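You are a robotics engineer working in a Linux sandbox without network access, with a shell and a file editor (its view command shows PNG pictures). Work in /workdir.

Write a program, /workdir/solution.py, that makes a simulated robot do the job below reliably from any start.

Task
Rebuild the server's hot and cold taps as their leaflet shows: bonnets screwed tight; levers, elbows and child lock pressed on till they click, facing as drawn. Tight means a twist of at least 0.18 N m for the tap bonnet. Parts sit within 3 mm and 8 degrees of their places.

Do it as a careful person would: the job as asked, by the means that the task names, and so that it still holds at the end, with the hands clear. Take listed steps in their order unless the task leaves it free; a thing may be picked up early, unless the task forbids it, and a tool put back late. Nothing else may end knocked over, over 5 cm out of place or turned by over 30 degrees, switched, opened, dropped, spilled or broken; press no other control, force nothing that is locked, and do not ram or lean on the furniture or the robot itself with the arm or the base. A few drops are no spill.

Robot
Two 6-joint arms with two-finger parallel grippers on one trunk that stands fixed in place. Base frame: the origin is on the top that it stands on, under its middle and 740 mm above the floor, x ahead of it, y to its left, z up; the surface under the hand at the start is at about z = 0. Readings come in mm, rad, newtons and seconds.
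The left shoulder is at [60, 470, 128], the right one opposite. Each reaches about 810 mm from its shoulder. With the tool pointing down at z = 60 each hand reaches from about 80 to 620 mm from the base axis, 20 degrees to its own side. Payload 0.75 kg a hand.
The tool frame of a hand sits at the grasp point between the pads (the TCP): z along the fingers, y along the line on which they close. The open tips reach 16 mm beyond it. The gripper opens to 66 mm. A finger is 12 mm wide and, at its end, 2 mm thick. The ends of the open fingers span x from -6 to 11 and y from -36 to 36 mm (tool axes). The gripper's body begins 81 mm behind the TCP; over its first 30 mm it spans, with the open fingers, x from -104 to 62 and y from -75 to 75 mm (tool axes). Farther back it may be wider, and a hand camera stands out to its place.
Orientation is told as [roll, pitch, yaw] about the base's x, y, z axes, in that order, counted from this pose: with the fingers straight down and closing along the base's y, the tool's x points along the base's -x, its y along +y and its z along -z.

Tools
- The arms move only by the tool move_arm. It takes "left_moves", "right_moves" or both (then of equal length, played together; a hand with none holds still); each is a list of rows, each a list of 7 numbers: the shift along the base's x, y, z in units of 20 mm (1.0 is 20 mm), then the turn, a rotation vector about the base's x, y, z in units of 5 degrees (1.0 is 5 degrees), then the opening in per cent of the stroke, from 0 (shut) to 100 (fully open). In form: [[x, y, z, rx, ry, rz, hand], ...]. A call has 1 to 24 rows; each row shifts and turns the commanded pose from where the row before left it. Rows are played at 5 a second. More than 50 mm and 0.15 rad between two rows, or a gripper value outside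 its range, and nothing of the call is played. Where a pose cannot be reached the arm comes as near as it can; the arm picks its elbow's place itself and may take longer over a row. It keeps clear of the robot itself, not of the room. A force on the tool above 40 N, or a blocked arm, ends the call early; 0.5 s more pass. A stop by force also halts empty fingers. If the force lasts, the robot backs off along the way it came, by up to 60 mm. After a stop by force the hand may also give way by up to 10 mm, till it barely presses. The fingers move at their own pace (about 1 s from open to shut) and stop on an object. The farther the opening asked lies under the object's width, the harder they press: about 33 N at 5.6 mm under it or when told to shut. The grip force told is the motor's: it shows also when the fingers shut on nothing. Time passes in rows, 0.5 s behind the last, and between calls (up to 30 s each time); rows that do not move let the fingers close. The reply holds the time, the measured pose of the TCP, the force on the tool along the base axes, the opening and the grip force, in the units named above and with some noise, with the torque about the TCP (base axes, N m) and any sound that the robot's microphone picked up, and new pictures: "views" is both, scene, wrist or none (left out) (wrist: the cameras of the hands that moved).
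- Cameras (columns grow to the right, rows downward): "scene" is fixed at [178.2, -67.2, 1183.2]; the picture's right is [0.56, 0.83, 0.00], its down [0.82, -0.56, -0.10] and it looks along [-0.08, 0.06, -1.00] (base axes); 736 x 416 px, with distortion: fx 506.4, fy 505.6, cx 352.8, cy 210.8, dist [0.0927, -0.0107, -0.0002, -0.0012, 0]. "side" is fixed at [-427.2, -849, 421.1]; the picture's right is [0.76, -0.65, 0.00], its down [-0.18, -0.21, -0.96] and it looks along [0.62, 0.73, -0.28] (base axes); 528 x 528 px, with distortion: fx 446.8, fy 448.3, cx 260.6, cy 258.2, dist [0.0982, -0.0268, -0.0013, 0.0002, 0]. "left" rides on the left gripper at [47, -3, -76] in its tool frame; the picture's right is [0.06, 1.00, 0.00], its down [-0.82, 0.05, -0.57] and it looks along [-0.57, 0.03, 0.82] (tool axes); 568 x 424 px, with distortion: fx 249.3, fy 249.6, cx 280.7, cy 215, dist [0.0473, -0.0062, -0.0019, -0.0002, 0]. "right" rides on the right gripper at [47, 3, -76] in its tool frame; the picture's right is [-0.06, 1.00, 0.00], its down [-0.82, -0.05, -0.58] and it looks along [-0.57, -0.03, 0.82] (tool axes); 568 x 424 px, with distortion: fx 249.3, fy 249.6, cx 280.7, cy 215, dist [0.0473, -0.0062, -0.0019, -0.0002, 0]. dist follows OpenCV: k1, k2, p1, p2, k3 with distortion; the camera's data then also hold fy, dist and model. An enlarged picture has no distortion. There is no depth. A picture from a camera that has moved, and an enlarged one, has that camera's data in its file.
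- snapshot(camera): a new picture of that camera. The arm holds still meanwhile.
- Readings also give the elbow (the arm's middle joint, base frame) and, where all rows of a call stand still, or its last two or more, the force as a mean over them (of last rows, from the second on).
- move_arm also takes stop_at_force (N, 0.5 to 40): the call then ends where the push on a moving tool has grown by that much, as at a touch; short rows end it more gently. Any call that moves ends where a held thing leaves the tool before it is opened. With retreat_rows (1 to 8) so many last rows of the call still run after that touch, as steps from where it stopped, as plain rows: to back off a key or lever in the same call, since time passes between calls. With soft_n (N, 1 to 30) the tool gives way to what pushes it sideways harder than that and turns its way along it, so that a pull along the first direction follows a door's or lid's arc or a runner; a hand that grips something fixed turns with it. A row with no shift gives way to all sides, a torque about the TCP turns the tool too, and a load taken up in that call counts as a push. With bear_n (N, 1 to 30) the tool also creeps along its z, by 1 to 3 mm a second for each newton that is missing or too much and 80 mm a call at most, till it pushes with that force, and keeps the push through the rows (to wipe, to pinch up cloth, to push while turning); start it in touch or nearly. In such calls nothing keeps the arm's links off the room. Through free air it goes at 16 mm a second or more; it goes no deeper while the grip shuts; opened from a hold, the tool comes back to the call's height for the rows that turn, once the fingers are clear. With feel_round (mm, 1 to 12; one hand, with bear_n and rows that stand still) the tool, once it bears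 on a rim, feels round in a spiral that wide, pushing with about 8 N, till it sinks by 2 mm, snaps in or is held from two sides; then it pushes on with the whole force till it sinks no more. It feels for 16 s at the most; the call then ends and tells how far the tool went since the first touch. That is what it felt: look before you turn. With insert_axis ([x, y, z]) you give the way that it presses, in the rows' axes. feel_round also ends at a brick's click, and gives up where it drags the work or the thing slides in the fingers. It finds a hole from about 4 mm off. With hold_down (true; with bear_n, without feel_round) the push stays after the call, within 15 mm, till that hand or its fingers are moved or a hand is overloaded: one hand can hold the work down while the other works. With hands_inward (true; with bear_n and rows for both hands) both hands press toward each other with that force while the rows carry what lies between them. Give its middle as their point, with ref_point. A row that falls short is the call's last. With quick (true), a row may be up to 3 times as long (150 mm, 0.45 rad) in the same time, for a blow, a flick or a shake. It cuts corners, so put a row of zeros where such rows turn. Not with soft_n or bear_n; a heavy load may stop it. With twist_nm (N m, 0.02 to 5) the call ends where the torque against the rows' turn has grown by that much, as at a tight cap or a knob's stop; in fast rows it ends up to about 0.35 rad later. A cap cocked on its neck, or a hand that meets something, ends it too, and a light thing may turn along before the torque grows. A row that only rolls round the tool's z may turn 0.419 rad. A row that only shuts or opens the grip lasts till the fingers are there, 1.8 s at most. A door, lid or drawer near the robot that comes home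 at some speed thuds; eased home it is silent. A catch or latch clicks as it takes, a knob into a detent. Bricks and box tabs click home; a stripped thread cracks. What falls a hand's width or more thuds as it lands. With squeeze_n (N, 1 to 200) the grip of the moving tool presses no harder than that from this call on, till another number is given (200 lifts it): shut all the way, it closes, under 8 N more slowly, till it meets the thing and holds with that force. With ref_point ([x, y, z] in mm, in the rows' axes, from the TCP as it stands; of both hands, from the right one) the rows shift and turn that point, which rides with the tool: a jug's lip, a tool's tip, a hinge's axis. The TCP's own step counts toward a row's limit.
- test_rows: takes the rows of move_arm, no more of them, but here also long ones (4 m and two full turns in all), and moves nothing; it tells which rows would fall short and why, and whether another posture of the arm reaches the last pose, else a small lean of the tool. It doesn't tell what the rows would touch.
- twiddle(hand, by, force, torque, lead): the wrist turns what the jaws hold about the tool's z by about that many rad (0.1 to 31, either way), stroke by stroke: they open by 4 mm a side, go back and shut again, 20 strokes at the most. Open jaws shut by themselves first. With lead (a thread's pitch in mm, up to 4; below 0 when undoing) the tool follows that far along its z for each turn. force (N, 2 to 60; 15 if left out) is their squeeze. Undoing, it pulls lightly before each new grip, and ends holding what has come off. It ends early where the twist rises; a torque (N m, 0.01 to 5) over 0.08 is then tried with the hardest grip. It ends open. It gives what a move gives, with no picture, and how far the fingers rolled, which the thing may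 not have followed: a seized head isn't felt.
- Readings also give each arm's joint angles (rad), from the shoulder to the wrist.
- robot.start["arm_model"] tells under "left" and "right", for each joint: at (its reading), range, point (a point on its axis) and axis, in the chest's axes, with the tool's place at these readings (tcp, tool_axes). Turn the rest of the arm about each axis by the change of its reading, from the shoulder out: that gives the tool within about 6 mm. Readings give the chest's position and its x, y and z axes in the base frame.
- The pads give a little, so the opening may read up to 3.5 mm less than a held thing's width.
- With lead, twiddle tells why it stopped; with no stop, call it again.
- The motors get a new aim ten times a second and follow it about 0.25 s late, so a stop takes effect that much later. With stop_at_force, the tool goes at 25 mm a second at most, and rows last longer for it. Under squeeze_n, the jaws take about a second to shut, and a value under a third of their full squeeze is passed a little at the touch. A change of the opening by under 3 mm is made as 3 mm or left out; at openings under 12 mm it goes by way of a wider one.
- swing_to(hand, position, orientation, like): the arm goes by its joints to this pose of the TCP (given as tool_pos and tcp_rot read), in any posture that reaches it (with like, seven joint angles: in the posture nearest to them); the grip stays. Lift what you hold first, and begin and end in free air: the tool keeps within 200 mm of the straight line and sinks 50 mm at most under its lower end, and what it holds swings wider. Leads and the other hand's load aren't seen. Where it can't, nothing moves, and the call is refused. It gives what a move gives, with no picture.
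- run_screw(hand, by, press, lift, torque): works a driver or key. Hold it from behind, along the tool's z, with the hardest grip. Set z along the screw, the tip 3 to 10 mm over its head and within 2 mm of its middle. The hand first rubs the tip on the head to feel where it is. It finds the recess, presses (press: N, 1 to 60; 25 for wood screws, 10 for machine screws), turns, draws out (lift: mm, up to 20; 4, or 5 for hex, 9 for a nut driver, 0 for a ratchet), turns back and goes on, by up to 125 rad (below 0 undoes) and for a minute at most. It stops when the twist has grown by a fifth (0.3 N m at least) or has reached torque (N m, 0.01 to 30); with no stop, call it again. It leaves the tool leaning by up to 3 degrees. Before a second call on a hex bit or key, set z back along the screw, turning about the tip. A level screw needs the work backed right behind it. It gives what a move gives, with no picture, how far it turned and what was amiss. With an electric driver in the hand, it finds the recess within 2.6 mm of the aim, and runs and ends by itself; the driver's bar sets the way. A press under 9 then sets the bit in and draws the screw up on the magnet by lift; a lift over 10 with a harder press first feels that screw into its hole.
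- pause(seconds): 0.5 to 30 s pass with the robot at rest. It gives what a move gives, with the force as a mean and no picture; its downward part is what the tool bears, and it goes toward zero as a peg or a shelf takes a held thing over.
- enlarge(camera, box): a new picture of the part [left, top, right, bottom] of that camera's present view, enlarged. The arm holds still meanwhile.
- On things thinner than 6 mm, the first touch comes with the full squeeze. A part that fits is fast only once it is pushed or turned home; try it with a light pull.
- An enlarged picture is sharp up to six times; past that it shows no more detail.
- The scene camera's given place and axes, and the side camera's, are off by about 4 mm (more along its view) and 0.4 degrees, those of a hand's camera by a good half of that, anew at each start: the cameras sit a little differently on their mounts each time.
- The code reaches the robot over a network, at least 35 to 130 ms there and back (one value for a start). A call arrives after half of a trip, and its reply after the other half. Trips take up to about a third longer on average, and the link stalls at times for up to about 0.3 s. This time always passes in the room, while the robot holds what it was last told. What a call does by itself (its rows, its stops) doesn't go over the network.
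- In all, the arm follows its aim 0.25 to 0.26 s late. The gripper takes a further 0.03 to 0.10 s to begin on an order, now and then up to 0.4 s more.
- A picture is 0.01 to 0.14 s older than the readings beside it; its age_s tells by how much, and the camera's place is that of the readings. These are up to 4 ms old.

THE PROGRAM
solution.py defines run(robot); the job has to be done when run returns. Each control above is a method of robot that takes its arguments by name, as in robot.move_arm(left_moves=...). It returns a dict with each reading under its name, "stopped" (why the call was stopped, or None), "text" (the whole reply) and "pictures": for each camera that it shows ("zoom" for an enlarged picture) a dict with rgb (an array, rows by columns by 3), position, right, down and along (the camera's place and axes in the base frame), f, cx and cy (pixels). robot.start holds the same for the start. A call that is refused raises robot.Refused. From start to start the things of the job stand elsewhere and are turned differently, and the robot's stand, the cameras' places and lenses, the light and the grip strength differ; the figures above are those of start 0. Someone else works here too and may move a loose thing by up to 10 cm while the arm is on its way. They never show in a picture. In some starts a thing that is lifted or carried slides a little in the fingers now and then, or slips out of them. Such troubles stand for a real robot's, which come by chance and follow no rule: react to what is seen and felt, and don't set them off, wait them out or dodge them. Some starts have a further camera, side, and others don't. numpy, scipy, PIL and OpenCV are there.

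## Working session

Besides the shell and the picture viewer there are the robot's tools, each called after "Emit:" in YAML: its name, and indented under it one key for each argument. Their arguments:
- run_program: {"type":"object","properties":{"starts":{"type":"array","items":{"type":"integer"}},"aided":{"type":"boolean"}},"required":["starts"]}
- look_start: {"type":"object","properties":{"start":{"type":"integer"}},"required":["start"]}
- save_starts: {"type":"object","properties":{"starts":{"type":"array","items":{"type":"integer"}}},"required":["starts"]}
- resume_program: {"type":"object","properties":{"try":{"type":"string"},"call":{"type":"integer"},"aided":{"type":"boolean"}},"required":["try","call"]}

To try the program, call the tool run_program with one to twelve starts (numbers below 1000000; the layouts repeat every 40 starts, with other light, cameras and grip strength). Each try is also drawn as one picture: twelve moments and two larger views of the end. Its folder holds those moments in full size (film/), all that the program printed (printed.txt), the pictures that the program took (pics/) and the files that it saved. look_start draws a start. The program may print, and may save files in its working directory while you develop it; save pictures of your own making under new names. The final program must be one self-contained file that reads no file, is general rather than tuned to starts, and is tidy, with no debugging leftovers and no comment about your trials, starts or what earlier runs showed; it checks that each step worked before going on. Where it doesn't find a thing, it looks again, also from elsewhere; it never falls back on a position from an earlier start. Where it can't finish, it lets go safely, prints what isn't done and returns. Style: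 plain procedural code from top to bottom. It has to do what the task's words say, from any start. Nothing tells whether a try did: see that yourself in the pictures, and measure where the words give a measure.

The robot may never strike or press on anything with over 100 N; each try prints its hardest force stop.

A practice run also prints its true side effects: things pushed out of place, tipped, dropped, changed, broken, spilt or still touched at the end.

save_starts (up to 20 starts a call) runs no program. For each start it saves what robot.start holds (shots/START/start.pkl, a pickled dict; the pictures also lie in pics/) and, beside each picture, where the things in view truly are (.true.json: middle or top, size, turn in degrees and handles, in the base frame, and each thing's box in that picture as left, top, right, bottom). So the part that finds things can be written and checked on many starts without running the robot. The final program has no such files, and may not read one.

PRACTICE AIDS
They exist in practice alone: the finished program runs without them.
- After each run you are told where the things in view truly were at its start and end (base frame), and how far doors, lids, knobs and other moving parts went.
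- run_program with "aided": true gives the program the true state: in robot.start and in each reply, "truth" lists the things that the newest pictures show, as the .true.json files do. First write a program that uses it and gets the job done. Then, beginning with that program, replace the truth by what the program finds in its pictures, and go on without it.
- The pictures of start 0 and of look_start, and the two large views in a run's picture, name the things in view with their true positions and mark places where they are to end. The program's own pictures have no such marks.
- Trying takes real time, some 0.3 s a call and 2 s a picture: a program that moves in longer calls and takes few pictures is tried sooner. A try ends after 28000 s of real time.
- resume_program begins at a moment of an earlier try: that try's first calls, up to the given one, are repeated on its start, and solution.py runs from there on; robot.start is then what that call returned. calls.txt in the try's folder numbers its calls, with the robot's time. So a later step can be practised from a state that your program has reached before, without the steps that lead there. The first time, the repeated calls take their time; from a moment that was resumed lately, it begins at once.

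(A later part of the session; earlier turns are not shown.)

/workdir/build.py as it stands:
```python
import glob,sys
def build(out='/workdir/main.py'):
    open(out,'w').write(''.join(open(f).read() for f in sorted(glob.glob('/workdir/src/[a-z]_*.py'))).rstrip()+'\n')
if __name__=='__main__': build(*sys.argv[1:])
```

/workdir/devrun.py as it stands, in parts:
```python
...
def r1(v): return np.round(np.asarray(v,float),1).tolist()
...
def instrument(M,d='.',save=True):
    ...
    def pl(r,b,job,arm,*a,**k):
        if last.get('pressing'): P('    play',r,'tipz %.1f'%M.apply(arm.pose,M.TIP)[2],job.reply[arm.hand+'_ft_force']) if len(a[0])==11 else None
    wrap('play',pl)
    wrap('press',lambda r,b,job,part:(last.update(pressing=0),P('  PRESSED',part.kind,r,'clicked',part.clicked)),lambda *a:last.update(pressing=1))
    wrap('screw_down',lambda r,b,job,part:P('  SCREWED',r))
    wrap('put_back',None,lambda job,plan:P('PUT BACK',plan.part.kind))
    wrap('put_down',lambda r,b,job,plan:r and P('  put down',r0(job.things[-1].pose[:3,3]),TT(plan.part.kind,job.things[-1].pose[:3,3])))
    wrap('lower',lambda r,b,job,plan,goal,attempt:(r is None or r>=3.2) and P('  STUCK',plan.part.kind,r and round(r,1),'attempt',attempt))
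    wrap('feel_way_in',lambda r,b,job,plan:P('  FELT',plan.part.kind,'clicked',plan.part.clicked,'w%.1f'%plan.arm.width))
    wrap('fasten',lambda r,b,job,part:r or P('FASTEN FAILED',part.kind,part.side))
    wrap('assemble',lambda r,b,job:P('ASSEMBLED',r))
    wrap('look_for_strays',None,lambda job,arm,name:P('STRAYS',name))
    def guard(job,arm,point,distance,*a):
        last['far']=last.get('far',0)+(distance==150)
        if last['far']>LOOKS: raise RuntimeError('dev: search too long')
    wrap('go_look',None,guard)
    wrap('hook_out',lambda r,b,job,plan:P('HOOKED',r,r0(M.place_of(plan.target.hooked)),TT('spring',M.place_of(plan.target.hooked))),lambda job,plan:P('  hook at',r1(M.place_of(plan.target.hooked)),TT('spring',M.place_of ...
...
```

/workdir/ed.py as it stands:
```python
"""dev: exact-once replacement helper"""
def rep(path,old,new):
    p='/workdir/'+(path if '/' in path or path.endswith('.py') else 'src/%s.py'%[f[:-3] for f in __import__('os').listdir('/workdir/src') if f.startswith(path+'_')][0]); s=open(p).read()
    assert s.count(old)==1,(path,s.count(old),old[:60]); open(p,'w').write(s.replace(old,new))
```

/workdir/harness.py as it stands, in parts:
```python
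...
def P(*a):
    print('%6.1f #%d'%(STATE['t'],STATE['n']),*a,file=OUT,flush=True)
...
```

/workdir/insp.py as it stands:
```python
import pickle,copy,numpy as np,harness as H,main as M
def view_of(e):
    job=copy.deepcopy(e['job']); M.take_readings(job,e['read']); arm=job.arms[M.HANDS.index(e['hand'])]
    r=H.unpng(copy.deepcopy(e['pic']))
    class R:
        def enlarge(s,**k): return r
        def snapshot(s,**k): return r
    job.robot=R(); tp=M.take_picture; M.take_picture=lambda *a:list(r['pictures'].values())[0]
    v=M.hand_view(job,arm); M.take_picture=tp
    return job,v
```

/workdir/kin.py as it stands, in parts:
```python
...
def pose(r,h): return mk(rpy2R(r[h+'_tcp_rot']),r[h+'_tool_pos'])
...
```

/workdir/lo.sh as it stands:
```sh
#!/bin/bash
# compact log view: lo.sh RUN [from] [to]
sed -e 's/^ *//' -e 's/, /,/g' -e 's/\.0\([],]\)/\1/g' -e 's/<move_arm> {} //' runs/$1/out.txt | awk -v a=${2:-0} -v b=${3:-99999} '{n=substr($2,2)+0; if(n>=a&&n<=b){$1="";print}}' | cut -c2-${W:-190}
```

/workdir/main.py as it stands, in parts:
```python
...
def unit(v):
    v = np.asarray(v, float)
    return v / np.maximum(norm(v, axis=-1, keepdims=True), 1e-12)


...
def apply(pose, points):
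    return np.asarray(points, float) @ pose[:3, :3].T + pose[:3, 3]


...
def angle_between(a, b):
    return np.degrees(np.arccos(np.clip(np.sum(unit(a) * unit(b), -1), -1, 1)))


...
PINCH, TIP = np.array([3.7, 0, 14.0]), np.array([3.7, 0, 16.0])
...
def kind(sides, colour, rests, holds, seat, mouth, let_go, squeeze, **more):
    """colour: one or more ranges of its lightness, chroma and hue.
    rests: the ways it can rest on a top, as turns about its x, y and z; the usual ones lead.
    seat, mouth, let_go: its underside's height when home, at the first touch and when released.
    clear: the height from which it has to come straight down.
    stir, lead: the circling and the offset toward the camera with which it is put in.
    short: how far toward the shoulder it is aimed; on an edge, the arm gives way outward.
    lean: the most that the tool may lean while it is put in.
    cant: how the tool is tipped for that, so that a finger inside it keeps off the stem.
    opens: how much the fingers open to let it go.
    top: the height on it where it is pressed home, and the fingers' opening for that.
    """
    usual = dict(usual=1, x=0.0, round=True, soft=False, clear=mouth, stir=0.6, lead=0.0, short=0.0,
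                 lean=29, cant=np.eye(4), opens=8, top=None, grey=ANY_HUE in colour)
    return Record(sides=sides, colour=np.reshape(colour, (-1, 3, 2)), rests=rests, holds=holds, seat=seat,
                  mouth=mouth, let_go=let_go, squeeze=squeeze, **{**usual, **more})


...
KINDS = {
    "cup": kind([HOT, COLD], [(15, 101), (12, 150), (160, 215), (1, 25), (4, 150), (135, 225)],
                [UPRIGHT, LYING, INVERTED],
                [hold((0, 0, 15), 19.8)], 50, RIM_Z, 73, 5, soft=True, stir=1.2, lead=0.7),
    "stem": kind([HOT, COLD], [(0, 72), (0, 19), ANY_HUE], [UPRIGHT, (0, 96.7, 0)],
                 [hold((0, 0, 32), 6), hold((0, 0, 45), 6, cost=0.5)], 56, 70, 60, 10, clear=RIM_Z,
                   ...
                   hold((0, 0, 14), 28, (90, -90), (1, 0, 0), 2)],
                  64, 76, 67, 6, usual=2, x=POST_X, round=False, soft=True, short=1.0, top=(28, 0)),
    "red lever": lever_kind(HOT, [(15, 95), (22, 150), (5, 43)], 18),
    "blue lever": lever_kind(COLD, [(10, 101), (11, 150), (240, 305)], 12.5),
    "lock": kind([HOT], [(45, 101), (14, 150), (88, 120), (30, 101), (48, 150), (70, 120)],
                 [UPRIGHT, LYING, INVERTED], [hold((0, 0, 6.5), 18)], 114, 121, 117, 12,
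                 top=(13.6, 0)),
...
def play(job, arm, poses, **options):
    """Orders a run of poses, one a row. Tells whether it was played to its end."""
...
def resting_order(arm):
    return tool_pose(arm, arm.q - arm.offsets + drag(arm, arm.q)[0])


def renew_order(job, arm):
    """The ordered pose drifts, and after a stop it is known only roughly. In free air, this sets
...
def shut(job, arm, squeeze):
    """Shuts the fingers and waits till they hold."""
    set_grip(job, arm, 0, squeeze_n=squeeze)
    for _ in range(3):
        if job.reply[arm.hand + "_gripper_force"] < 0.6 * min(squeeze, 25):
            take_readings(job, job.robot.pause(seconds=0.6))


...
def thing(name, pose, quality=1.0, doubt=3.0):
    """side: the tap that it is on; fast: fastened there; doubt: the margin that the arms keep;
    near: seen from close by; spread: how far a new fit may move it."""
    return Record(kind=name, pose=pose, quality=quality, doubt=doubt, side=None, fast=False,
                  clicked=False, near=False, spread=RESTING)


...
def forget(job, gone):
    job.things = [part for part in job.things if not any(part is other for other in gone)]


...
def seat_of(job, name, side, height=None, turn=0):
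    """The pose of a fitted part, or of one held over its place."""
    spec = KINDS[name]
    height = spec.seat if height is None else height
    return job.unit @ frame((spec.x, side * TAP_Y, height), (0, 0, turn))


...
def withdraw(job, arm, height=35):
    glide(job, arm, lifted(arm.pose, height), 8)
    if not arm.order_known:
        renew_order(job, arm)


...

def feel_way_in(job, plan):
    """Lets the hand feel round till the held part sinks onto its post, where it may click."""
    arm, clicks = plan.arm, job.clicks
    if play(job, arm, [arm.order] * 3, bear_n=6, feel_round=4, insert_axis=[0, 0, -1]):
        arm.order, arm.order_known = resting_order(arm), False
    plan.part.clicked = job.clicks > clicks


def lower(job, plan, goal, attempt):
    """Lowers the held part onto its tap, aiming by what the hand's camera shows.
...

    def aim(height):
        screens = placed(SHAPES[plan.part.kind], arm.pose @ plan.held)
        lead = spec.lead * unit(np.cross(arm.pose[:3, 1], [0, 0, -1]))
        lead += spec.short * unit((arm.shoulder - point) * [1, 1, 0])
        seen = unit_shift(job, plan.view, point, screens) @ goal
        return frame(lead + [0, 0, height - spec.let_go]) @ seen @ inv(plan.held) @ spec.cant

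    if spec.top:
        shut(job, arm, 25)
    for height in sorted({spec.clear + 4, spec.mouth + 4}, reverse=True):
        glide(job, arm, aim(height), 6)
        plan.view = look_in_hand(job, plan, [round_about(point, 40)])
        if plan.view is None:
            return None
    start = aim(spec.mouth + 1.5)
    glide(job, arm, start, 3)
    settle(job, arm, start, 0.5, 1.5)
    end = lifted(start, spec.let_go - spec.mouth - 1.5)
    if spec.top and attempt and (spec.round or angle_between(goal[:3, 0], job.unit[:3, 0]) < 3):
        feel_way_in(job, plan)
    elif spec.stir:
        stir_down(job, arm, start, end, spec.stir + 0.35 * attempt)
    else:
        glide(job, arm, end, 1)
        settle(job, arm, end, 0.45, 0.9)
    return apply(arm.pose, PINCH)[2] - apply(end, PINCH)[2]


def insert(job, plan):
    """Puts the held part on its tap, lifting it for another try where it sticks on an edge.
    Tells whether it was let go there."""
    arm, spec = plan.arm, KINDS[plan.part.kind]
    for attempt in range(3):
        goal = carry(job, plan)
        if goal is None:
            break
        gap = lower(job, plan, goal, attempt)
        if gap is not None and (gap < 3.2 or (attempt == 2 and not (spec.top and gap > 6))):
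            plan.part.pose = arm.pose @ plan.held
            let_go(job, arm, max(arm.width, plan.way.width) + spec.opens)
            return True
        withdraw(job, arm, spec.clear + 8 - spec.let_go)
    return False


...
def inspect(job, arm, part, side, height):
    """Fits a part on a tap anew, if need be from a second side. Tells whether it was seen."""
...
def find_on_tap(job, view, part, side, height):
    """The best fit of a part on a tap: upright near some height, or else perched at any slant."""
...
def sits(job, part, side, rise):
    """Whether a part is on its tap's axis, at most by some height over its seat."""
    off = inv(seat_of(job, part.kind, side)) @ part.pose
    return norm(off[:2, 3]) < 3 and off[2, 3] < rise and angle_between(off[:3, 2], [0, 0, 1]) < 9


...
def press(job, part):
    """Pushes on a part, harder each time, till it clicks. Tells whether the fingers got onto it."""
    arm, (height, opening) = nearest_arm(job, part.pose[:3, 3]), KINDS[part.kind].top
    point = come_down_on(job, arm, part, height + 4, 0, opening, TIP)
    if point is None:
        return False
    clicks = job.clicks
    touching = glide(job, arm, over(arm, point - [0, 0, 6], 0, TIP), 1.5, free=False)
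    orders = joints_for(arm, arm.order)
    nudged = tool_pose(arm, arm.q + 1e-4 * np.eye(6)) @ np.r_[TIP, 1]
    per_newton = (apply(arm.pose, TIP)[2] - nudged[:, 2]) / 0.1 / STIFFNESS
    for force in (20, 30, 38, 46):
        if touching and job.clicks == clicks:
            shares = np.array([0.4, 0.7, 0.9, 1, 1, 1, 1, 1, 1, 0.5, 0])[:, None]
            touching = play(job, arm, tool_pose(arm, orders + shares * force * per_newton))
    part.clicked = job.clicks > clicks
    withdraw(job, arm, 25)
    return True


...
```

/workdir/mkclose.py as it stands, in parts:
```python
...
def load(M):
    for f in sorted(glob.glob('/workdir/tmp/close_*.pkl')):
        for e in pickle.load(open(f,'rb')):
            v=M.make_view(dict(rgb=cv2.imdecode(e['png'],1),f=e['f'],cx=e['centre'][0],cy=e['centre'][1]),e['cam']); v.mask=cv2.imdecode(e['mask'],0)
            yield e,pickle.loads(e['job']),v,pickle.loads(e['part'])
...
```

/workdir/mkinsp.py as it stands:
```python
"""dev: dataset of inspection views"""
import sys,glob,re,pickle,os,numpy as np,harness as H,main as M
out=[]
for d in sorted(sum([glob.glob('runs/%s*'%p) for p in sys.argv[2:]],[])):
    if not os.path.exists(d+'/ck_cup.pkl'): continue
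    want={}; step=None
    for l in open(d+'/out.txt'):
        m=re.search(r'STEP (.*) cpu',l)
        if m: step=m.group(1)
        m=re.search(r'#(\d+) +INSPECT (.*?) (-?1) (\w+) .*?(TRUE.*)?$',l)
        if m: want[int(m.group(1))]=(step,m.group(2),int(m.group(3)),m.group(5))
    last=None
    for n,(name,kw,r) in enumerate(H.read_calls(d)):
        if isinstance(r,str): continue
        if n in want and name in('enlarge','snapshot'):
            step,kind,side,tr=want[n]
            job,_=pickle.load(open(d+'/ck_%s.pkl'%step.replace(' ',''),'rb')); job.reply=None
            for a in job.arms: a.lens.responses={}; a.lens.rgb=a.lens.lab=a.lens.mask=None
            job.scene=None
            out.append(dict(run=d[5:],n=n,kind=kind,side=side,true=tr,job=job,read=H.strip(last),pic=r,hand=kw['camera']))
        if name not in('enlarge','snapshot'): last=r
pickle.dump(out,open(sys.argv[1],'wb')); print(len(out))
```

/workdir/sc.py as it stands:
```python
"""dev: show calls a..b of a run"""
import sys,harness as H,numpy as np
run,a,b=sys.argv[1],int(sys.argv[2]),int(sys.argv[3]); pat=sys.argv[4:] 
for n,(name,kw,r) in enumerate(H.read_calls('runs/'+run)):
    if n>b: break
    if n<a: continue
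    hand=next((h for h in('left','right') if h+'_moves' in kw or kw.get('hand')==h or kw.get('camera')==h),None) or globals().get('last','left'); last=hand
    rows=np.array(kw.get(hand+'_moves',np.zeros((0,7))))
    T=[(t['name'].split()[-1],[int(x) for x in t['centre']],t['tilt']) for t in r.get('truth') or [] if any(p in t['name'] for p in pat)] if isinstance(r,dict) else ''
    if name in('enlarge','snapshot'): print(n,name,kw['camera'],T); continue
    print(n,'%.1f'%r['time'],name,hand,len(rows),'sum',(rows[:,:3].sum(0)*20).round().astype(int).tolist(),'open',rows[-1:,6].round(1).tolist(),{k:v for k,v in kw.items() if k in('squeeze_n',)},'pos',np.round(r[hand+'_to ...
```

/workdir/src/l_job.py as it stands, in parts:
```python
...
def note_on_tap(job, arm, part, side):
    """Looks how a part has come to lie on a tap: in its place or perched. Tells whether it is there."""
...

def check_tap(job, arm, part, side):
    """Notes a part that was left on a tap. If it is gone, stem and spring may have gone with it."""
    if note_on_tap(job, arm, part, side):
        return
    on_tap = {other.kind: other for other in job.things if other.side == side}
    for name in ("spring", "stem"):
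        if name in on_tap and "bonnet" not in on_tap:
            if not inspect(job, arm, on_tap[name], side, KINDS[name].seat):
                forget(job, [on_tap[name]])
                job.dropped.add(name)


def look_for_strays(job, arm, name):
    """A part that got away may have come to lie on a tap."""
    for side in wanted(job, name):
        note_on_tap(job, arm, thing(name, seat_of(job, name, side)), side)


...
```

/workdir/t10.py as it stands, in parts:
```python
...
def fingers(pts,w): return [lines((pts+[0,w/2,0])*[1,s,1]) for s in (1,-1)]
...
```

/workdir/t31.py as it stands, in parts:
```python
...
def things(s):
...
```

```bash
cd /workdir && ./py mkinsp.py tmp/insp2.pkl 053 045_start102 && cat > t86.py <<'EOF'
from insp import *
import sys
D=pickle.load(open('tmp/insp2.pkl','rb'))
order=list(M.KINDS)
def test(e,kind,present):
    job,view=view_of(e); side=e['side']; spec=M.KINDS[kind]
    job.things=[t for t in job.things if t.side and t.side!=side]
    part=None
    for k in present:
        t=M.thing(k,M.seat_of(job,k,side)); t.side=side; job.things.append(t)
        if k==kind: part=t
    f=M.find_on_tap(job,view,part,side,spec.seat); part.pose=f.pose
    return '%.2f%s'%(f.quality,'' if M.sits(job,part,side,4.5) else 'p')
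for kind,pic,present in (('spring','ring',order[:4]),('stem','ring',order[:4]),('stem','spring',order[:3])):
    pos=[e for e in D if e['kind']==pic and e['true'] and 'tilt0' in e['true']][-34:]
    print(kind,'in',pic,' '.join(sorted(test(e,kind,present) for e in pos)),flush=True)
EOF
./py t86.py
```

```text
505
spring in ring 0.72 0.74 0.74 0.75 0.76 0.76 0.76 0.77 0.78 0.79 0.79 0.79 0.80 0.80 0.80 0.80 0.81 0.81 0.81 0.82 0.82 0.82 0.83 0.84 0.85 0.85 0.85 0.86 0.87 0.88 0.89 0.90
stem in ring 0.39 0.51 0.59p 0.62 0.62 0.64 0.64 0.64 0.65 0.66 0.67 0.67 0.67 0.68 0.68 0.68p 0.71 0.71 0.71 0.72 0.72 0.72 0.73 0.73 0.73 0.75 0.75 0.75 0.76 0.77 0.80 0.81
stem in spring 0.58 0.61 0.62 0.63 0.65 0.65 0.66 0.66 0.66 0.69 0.70 0.70 0.71 0.71 0.71 0.71 0.73 0.73 0.74 0.75 0.76 0.76 0.78 0.78 0.79 0.79 0.79 0.80 0.83 0.84
```

```bash
cd /workdir && cat > tmp/e.py <<'EOF'
from ed import rep
s=open('/workdir/src/l_job.py').read()
a=s.index('def check_tap('); b=s.index('def look_for_strays(')
s=s[:a]+'''def check_tap(job, arm, part, side):
    """Notes a part that was left on a tap. If it is gone, spring and stem may have gone with it:
    they count as lost where the part under them is seen."""
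    if note_on_tap(job, arm, part, side) or part.kind not in ("spring", "ring", "bonnet"):
        return
    inner = [other for name in ("spring", "stem", "cup") for other in job.things
             if other.kind == name and other.side == side]
    for other in inner:
        if inspect(job, arm, other, side, KINDS[other.kind].seat):
            return
        forget(job, [other])
        job.dropped.add(other.kind)
    job.things += inner


'''+s[b:]
open('/workdir/src/l_job.py','w').write(s)
rep('j','''    """Lets the hand feel round till the held part sinks onto its post, where it may click."""
    arm, clicks = plan.arm, job.clicks
    if play(job, arm, [arm.order] * 3, bear_n=6, feel_round=4, insert_axis=[0, 0, -1]):
        arm.order, arm.order_known = resting_order(arm), False
    plan.part.clicked = job.clicks > clicks
''','''    """Lets the hand feel round till the held part sinks onto its post."""
    play(job, arm, [arm.order] * 3, bear_n=6, feel_round=4, insert_axis=[0, 0, -1])
    renew_order(job, arm)
''')
rep('j','def feel_way_in(job, plan):','def feel_way_in(job, arm):')
rep('j','''    if spec.top:
        shut(job, arm, 25)
''','''    if spec.by_feel:
        shut(job, arm, 25)
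''')
rep('j','''    if spec.top and attempt and (spec.round or angle_between(goal[:3, 0], job.unit[:3, 0]) < 3):
        feel_way_in(job, plan)
''','''    if spec.by_feel and attempt and angle_between(goal[:3, 0], job.unit[:3, 0]) < 3:
        feel_way_in(job, arm)
''')
rep('j','''        gap = lower(job, plan, goal, attempt)
        if gap is not None and (gap < 3.2 or (attempt == 2 and not (spec.top and gap > 6))):
            plan.part.pose = arm.pose @ plan.held
''','''        clicks = job.clicks
        gap = lower(job, plan, goal, attempt)
        if gap is not None and (gap < 3.2 or (attempt == 2 and not (spec.top and gap > 6))):
            plan.part.pose, plan.part.clicked = arm.pose @ plan.held, job.clicks > clicks
''')
rep('b','''    opens: how much the fingers open to let it go.
''','''    by_feel: whether it is held firmly, and felt onto its post where it sticks.
    opens: how much the fingers open to let it go.
''')
rep('b','lean=29, cant=np.eye(4), opens=8,','lean=29, cant=np.eye(4), by_feel=False, opens=8,')
rep('b','soft=True, short=1.0, top=(28, 0)),','soft=True, short=1.0,\n                  by_feel=True, top=(28, 0)),')
rep('b','114, 121, 117, 12,','114, 121, 116, 12,')
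rep('k','''Tells whether the fingers got onto it."""''','''Tells whether it bore the fingers."""''')
rep('k','''    part.clicked = job.clicks > clicks
    withdraw(job, arm, 25)
    return True
''','''    part.clicked, borne = job.clicks > clicks, apply(arm.pose, TIP)[2] > point[2] - 11
    withdraw(job, arm, 25)
    return borne
''')
s=open('/workdir/devrun.py').read()
s=s.replace("lambda r,b,job,plan:P('  FELT',plan.part.kind,'clicked',plan.part.clicked,'w%.1f'%plan.arm.width))","lambda r,b,job,arm:P('  FELT',r1(arm.pose[:3,3]),arm.order_known,'w%.1f'%arm.width))")
open('/workdir/devrun.py','w').write(s)
EOF
./py tmp/e.py && python build.py; grep -h "play True\|play False" runs/053*/out.txt | awk '{print $6}' | sort -n | awk '{printf "%s ",$1}'; echo; W=170 ./lo.sh 053_start1036 660 682; python sc.py 053_start1036 672 679 elbow | cut -c1-250; python sc.py 053_start1041 694 701 elbow | cut -c1-250
```

```text
89.5 89.8 90.1 90.2 90.2 90.3 90.3 90.4 90.4 90.6 90.8 90.8 91.0 91.0 91.2 91.2 91.3 91.3 91.4 91.6 91.8 92.0 92.6 93.7 94.2 94.3 94.9 97.8 109.5 109.5 109.8 110.3 110.4 110.5 110.9 111.3 111.6 111.7 111.7 111.8 111.9 111.9 112.0 112.1 112.1 112.2 112.2 112.4 112.4 112.4 112.5 112.5 112.6 112.7 112.7 112.7 112.7 112.7 112.8 112.9 113.2 113.3 113.5 113.5 113.7 114.6 114.7 125.5 126.0 126.2 126.3 126.3 126.3 126.8 126.9 127.8 129.5 129.6 130.9 133.5 
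#660 held q0.50 w16.7 d [0.3,-0,-0.4] [0,0,-1] pic96
#663 lowered True us q0.69 [-0.4,-0.5,0.5] from [0.3,-0.1,1] to [0.3,-0.5,6.5] dF [-4,7,17] w16.7 lean 0
#663 STUCK elbow 6.5 attempt 0
#667 held q0.55 w16.7 d [0.2,-0,-0.2] [0,0,0] pic97
#670 held q0.50 w16.7 d [-0.1,0.1,0.1] [0,0,0] pic98
#674 <move_arm> {'bear_n': 6,'feel_round': 4,'insert_axis': [0,0,-1]} the left tool went since the first touch: [0.5,-0.1,-0.2]
#674 FELT elbow clicked False w16.7
#681 INSPECT elbow 1 True q0.86 col0.81 [-0.6,0.2,1.8] tilt0 turn-16 us q0.64 [-0.1,-0.5,0.3] pic99 TRUE [363,85] z[65,93] yaw-107 tilt0
672 975.7 move_arm left 1 sum [1, 0, 2] open [0.0] {} pos [361, 96, 107] w 16.7 f 28.2 F [5, -5, -3] [] [('elbow', [365, 89, 91], 1), ('elbow', [60, -151, 8], 90)]
673 976.5 move_arm left 1 sum [0, 0, 0] open [0.0] {} pos [360, 96, 107] w 16.7 f 27.7 F [6, -7, -2] [] [('elbow', [365, 89, 92], 1), ('elbow', [60, -151, 8], 90)]
674 995.1 move_arm left 3 sum [0, 0, 0] open [0.0] {} pos [361, 97, 94] w 16.7 f 28.5 F [-1, 3, 16] ['the left tool went since the first touch: [0.5, -0.1, -0.2]'] [('elbow', [365, 88, 79], 2), ('elbow', [60, -151, 8], 90)]
675 996.0 move_arm left 1 sum [0, 0, 0] open [0.0] {} pos [361, 97, 94] w 16.7 f 28.4 F [-1, 1, 16] [] [('elbow', [365, 88, 79], 2), ('elbow', [60, -151, 8], 90)]
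676 996.8 move_arm left 1 sum [0, 0, 0] open [39.4] {} pos [360, 95, 86] w 26.5 f 0.0 F [0, -1, 4] [] [('elbow', [363, 85, 79], 0), ('elbow', [60, -151, 8], 90)]
677 998.4 move_arm left 5 sum [-1, -2, 38] open [39.4] {} pos [358, 96, 101] w 26.5 f 0.0 F [-2, 2, -7] [] [('elbow', [363, 85, 79], 0), ('elbow', [60, -151, 8], 90)]
678 999.3 swing_to left 0 sum [0, 0, 0] open [] {} pos [358, 96, 101] w 26.5 f 0.0 F [6, -7, 0] [] [('elbow', [363, 85, 79], 0), ('elbow', [60, -151, 8], 90)]
679 1000.1 swing_to left 0 sum [0, 0, 0] open [] {} pos [358, 97, 101] w 26.5 f 0.1 F [0, 0, -4] [] [('elbow', [363, 85, 79], 0), ('elbow', [60, -151, 8], 90)]
694 1010.2 move_arm right 2 sum [1, -1, -3] open [0.0] {} pos [306, -52, 106] w 16.8 f 29.4 F [6, 10, 0] [] [('elbow', [403, 186, 8], 90), ('elbow', [315, -57, 92], 1)]
695 1011.0 move_arm right 1 sum [0, 0, -1] open [0.0] {} pos [305, -53, 104] w 16.8 f 29.7 F [6, 11, 0] [] [('elbow', [403, 186, 8], 90), ('elbow', [314, -58, 90], 1)]
696 1029.3 move_arm right 3 sum [0, 0, 0] open [0.0] {} pos [304, -53, 93] w 16.8 f 28.8 F [-5, -13, 2] ['the right tool went since the first touch: [-1.0, -0.2, 0.1]'] [('elbow', [403, 186, 8], 90), ('elbow', [314, -58, 79], 2)]
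697 1030.1 move_arm right 1 sum [0, 0, 0] open [0.0] {} pos [305, -53, 93] w 16.8 f 29.2 F [-4, -12, 3] [] [('elbow', [403, 186, 8], 90), ('elbow', [314, -58, 79], 2)]
698 1031.1 move_arm right 1 sum [0, 0, 0] open [39.4] {} pos [302, -52, 89] w 26.5 f 0.1 F [-4, -8, -1] [] [('elbow', [403, 186, 8], 90), ('elbow', [314, -59, 79], 0)]
699 1032.7 move_arm right 5 sum [-3, 2, 43] open [39.4] {} pos [300, -50, 112] w 26.5 f 0.1 F [0, -1, -6] [] [('elbow', [403, 186, 8], 90), ('elbow', [314, -59, 79], 0)]
700 1033.5 swing_to right 0 sum [0, 0, 0] open [] {} pos [300, -49, 112] w 26.5 f 0.0 F [5, 9, 1] [] [('elbow', [403, 186, 8], 90), ('elbow', [314, -59, 79], 0)]
701 1034.3 swing_to right 0 sum [0, 0, 0] open [] {} pos [300, -50, 112] w 26.5 f 0.0 F [0, -2, -3] [] [('elbow', [403, 186, 8], 90), ('elbow', [314, -59, 79], 0)]
```

```bash
cd /workdir && ls && cat solution.py && wc -l src/*.py main.py && ls runs | tail -20
```

```text
__pycache__
an.py
build.py
cases.py
dev.py
devrun.py
ds.py
ed.py
exp1.py
exp10.py
exp11.py
exp12.py
exp13.py
exp14.py
exp15.py
exp16.py
exp17.py
exp18.py
exp19.py
exp2.py
exp20.py
exp21.py
exp3.py
exp4.py
exp5.py
exp6.py
exp7.py
exp8.py
exp9.py
fixm.py
good_043.py
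gv.py
harness.py
insp.py
jl.py
kin.py
lagfit.py
lg.py
lo.sh
low.py
main.py
mkat.py
mkck.py
mkclose.py
mkfol.py
mkinsp.py
mktrav.py
mont.py
partm.py
pics
py
rp.py
rs.py
runs
sc.py
sf.py
sfit.py
shapefit.py
shots
sol.sh
solution.py
src
st12.py
start0
t1.py
t10.py
t11.py
t12.py
t13.py
t14.py
t15.py
t16.py
t17.py
t18.py
t19.py
t2.py
t20.py
t21.py
t22.py
t23.py
t24.py
t25.py
t26.py
t27.py
t28.py
t29.py
t3.py
t30.py
t31.py
t32.py
t33.py
t34.py
t35.py
t36.py
t37.py
t38.py
t4.py
t40.py
t41.py
t41s.py
t42.py
t43.py
t5.py
t6.py
t60.py
t61.py
t62.py
t63.py
t64.py
t65.py
t66.py
t7.py
t70.py
t71.py
t72.py
t73.py
t74.py
t75.py
t76.py
t77.py
t78.py
t79.py
t8.py
t80.py
t81.py
t82.py
t83.py
t84.py
t85.py
t86.py
t9.py
tmp
vis.py
vs.py
import sys; sys.path.insert(0,'/workdir')
import devrun
def run(robot): devrun.run(robot,None,None)
   215 src/a_geometry.py
   169 src/b_models.py
   192 src/c_vision.py
   215 src/d_arms.py
   133 src/e_room.py
    90 src/f_calibration.py
   257 src/g_finding.py
   235 src/h_planning.py
   139 src/i_searching.py
   306 src/j_handling.py
   247 src/k_fastening.py
   137 src/l_job.py
  2335 main.py
  4670 total
046_start1030
046_start1033
047_start1036
048_start1036
049_start1025
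050_start1029
051_start1034
052_start1036
053_start1025
053_start1028
053_start1029
053_start1034
053_start1036
053_start1037
053_start1040
053_start1041
053_start1042
053_start1046
053_start1047
053_start1052
```

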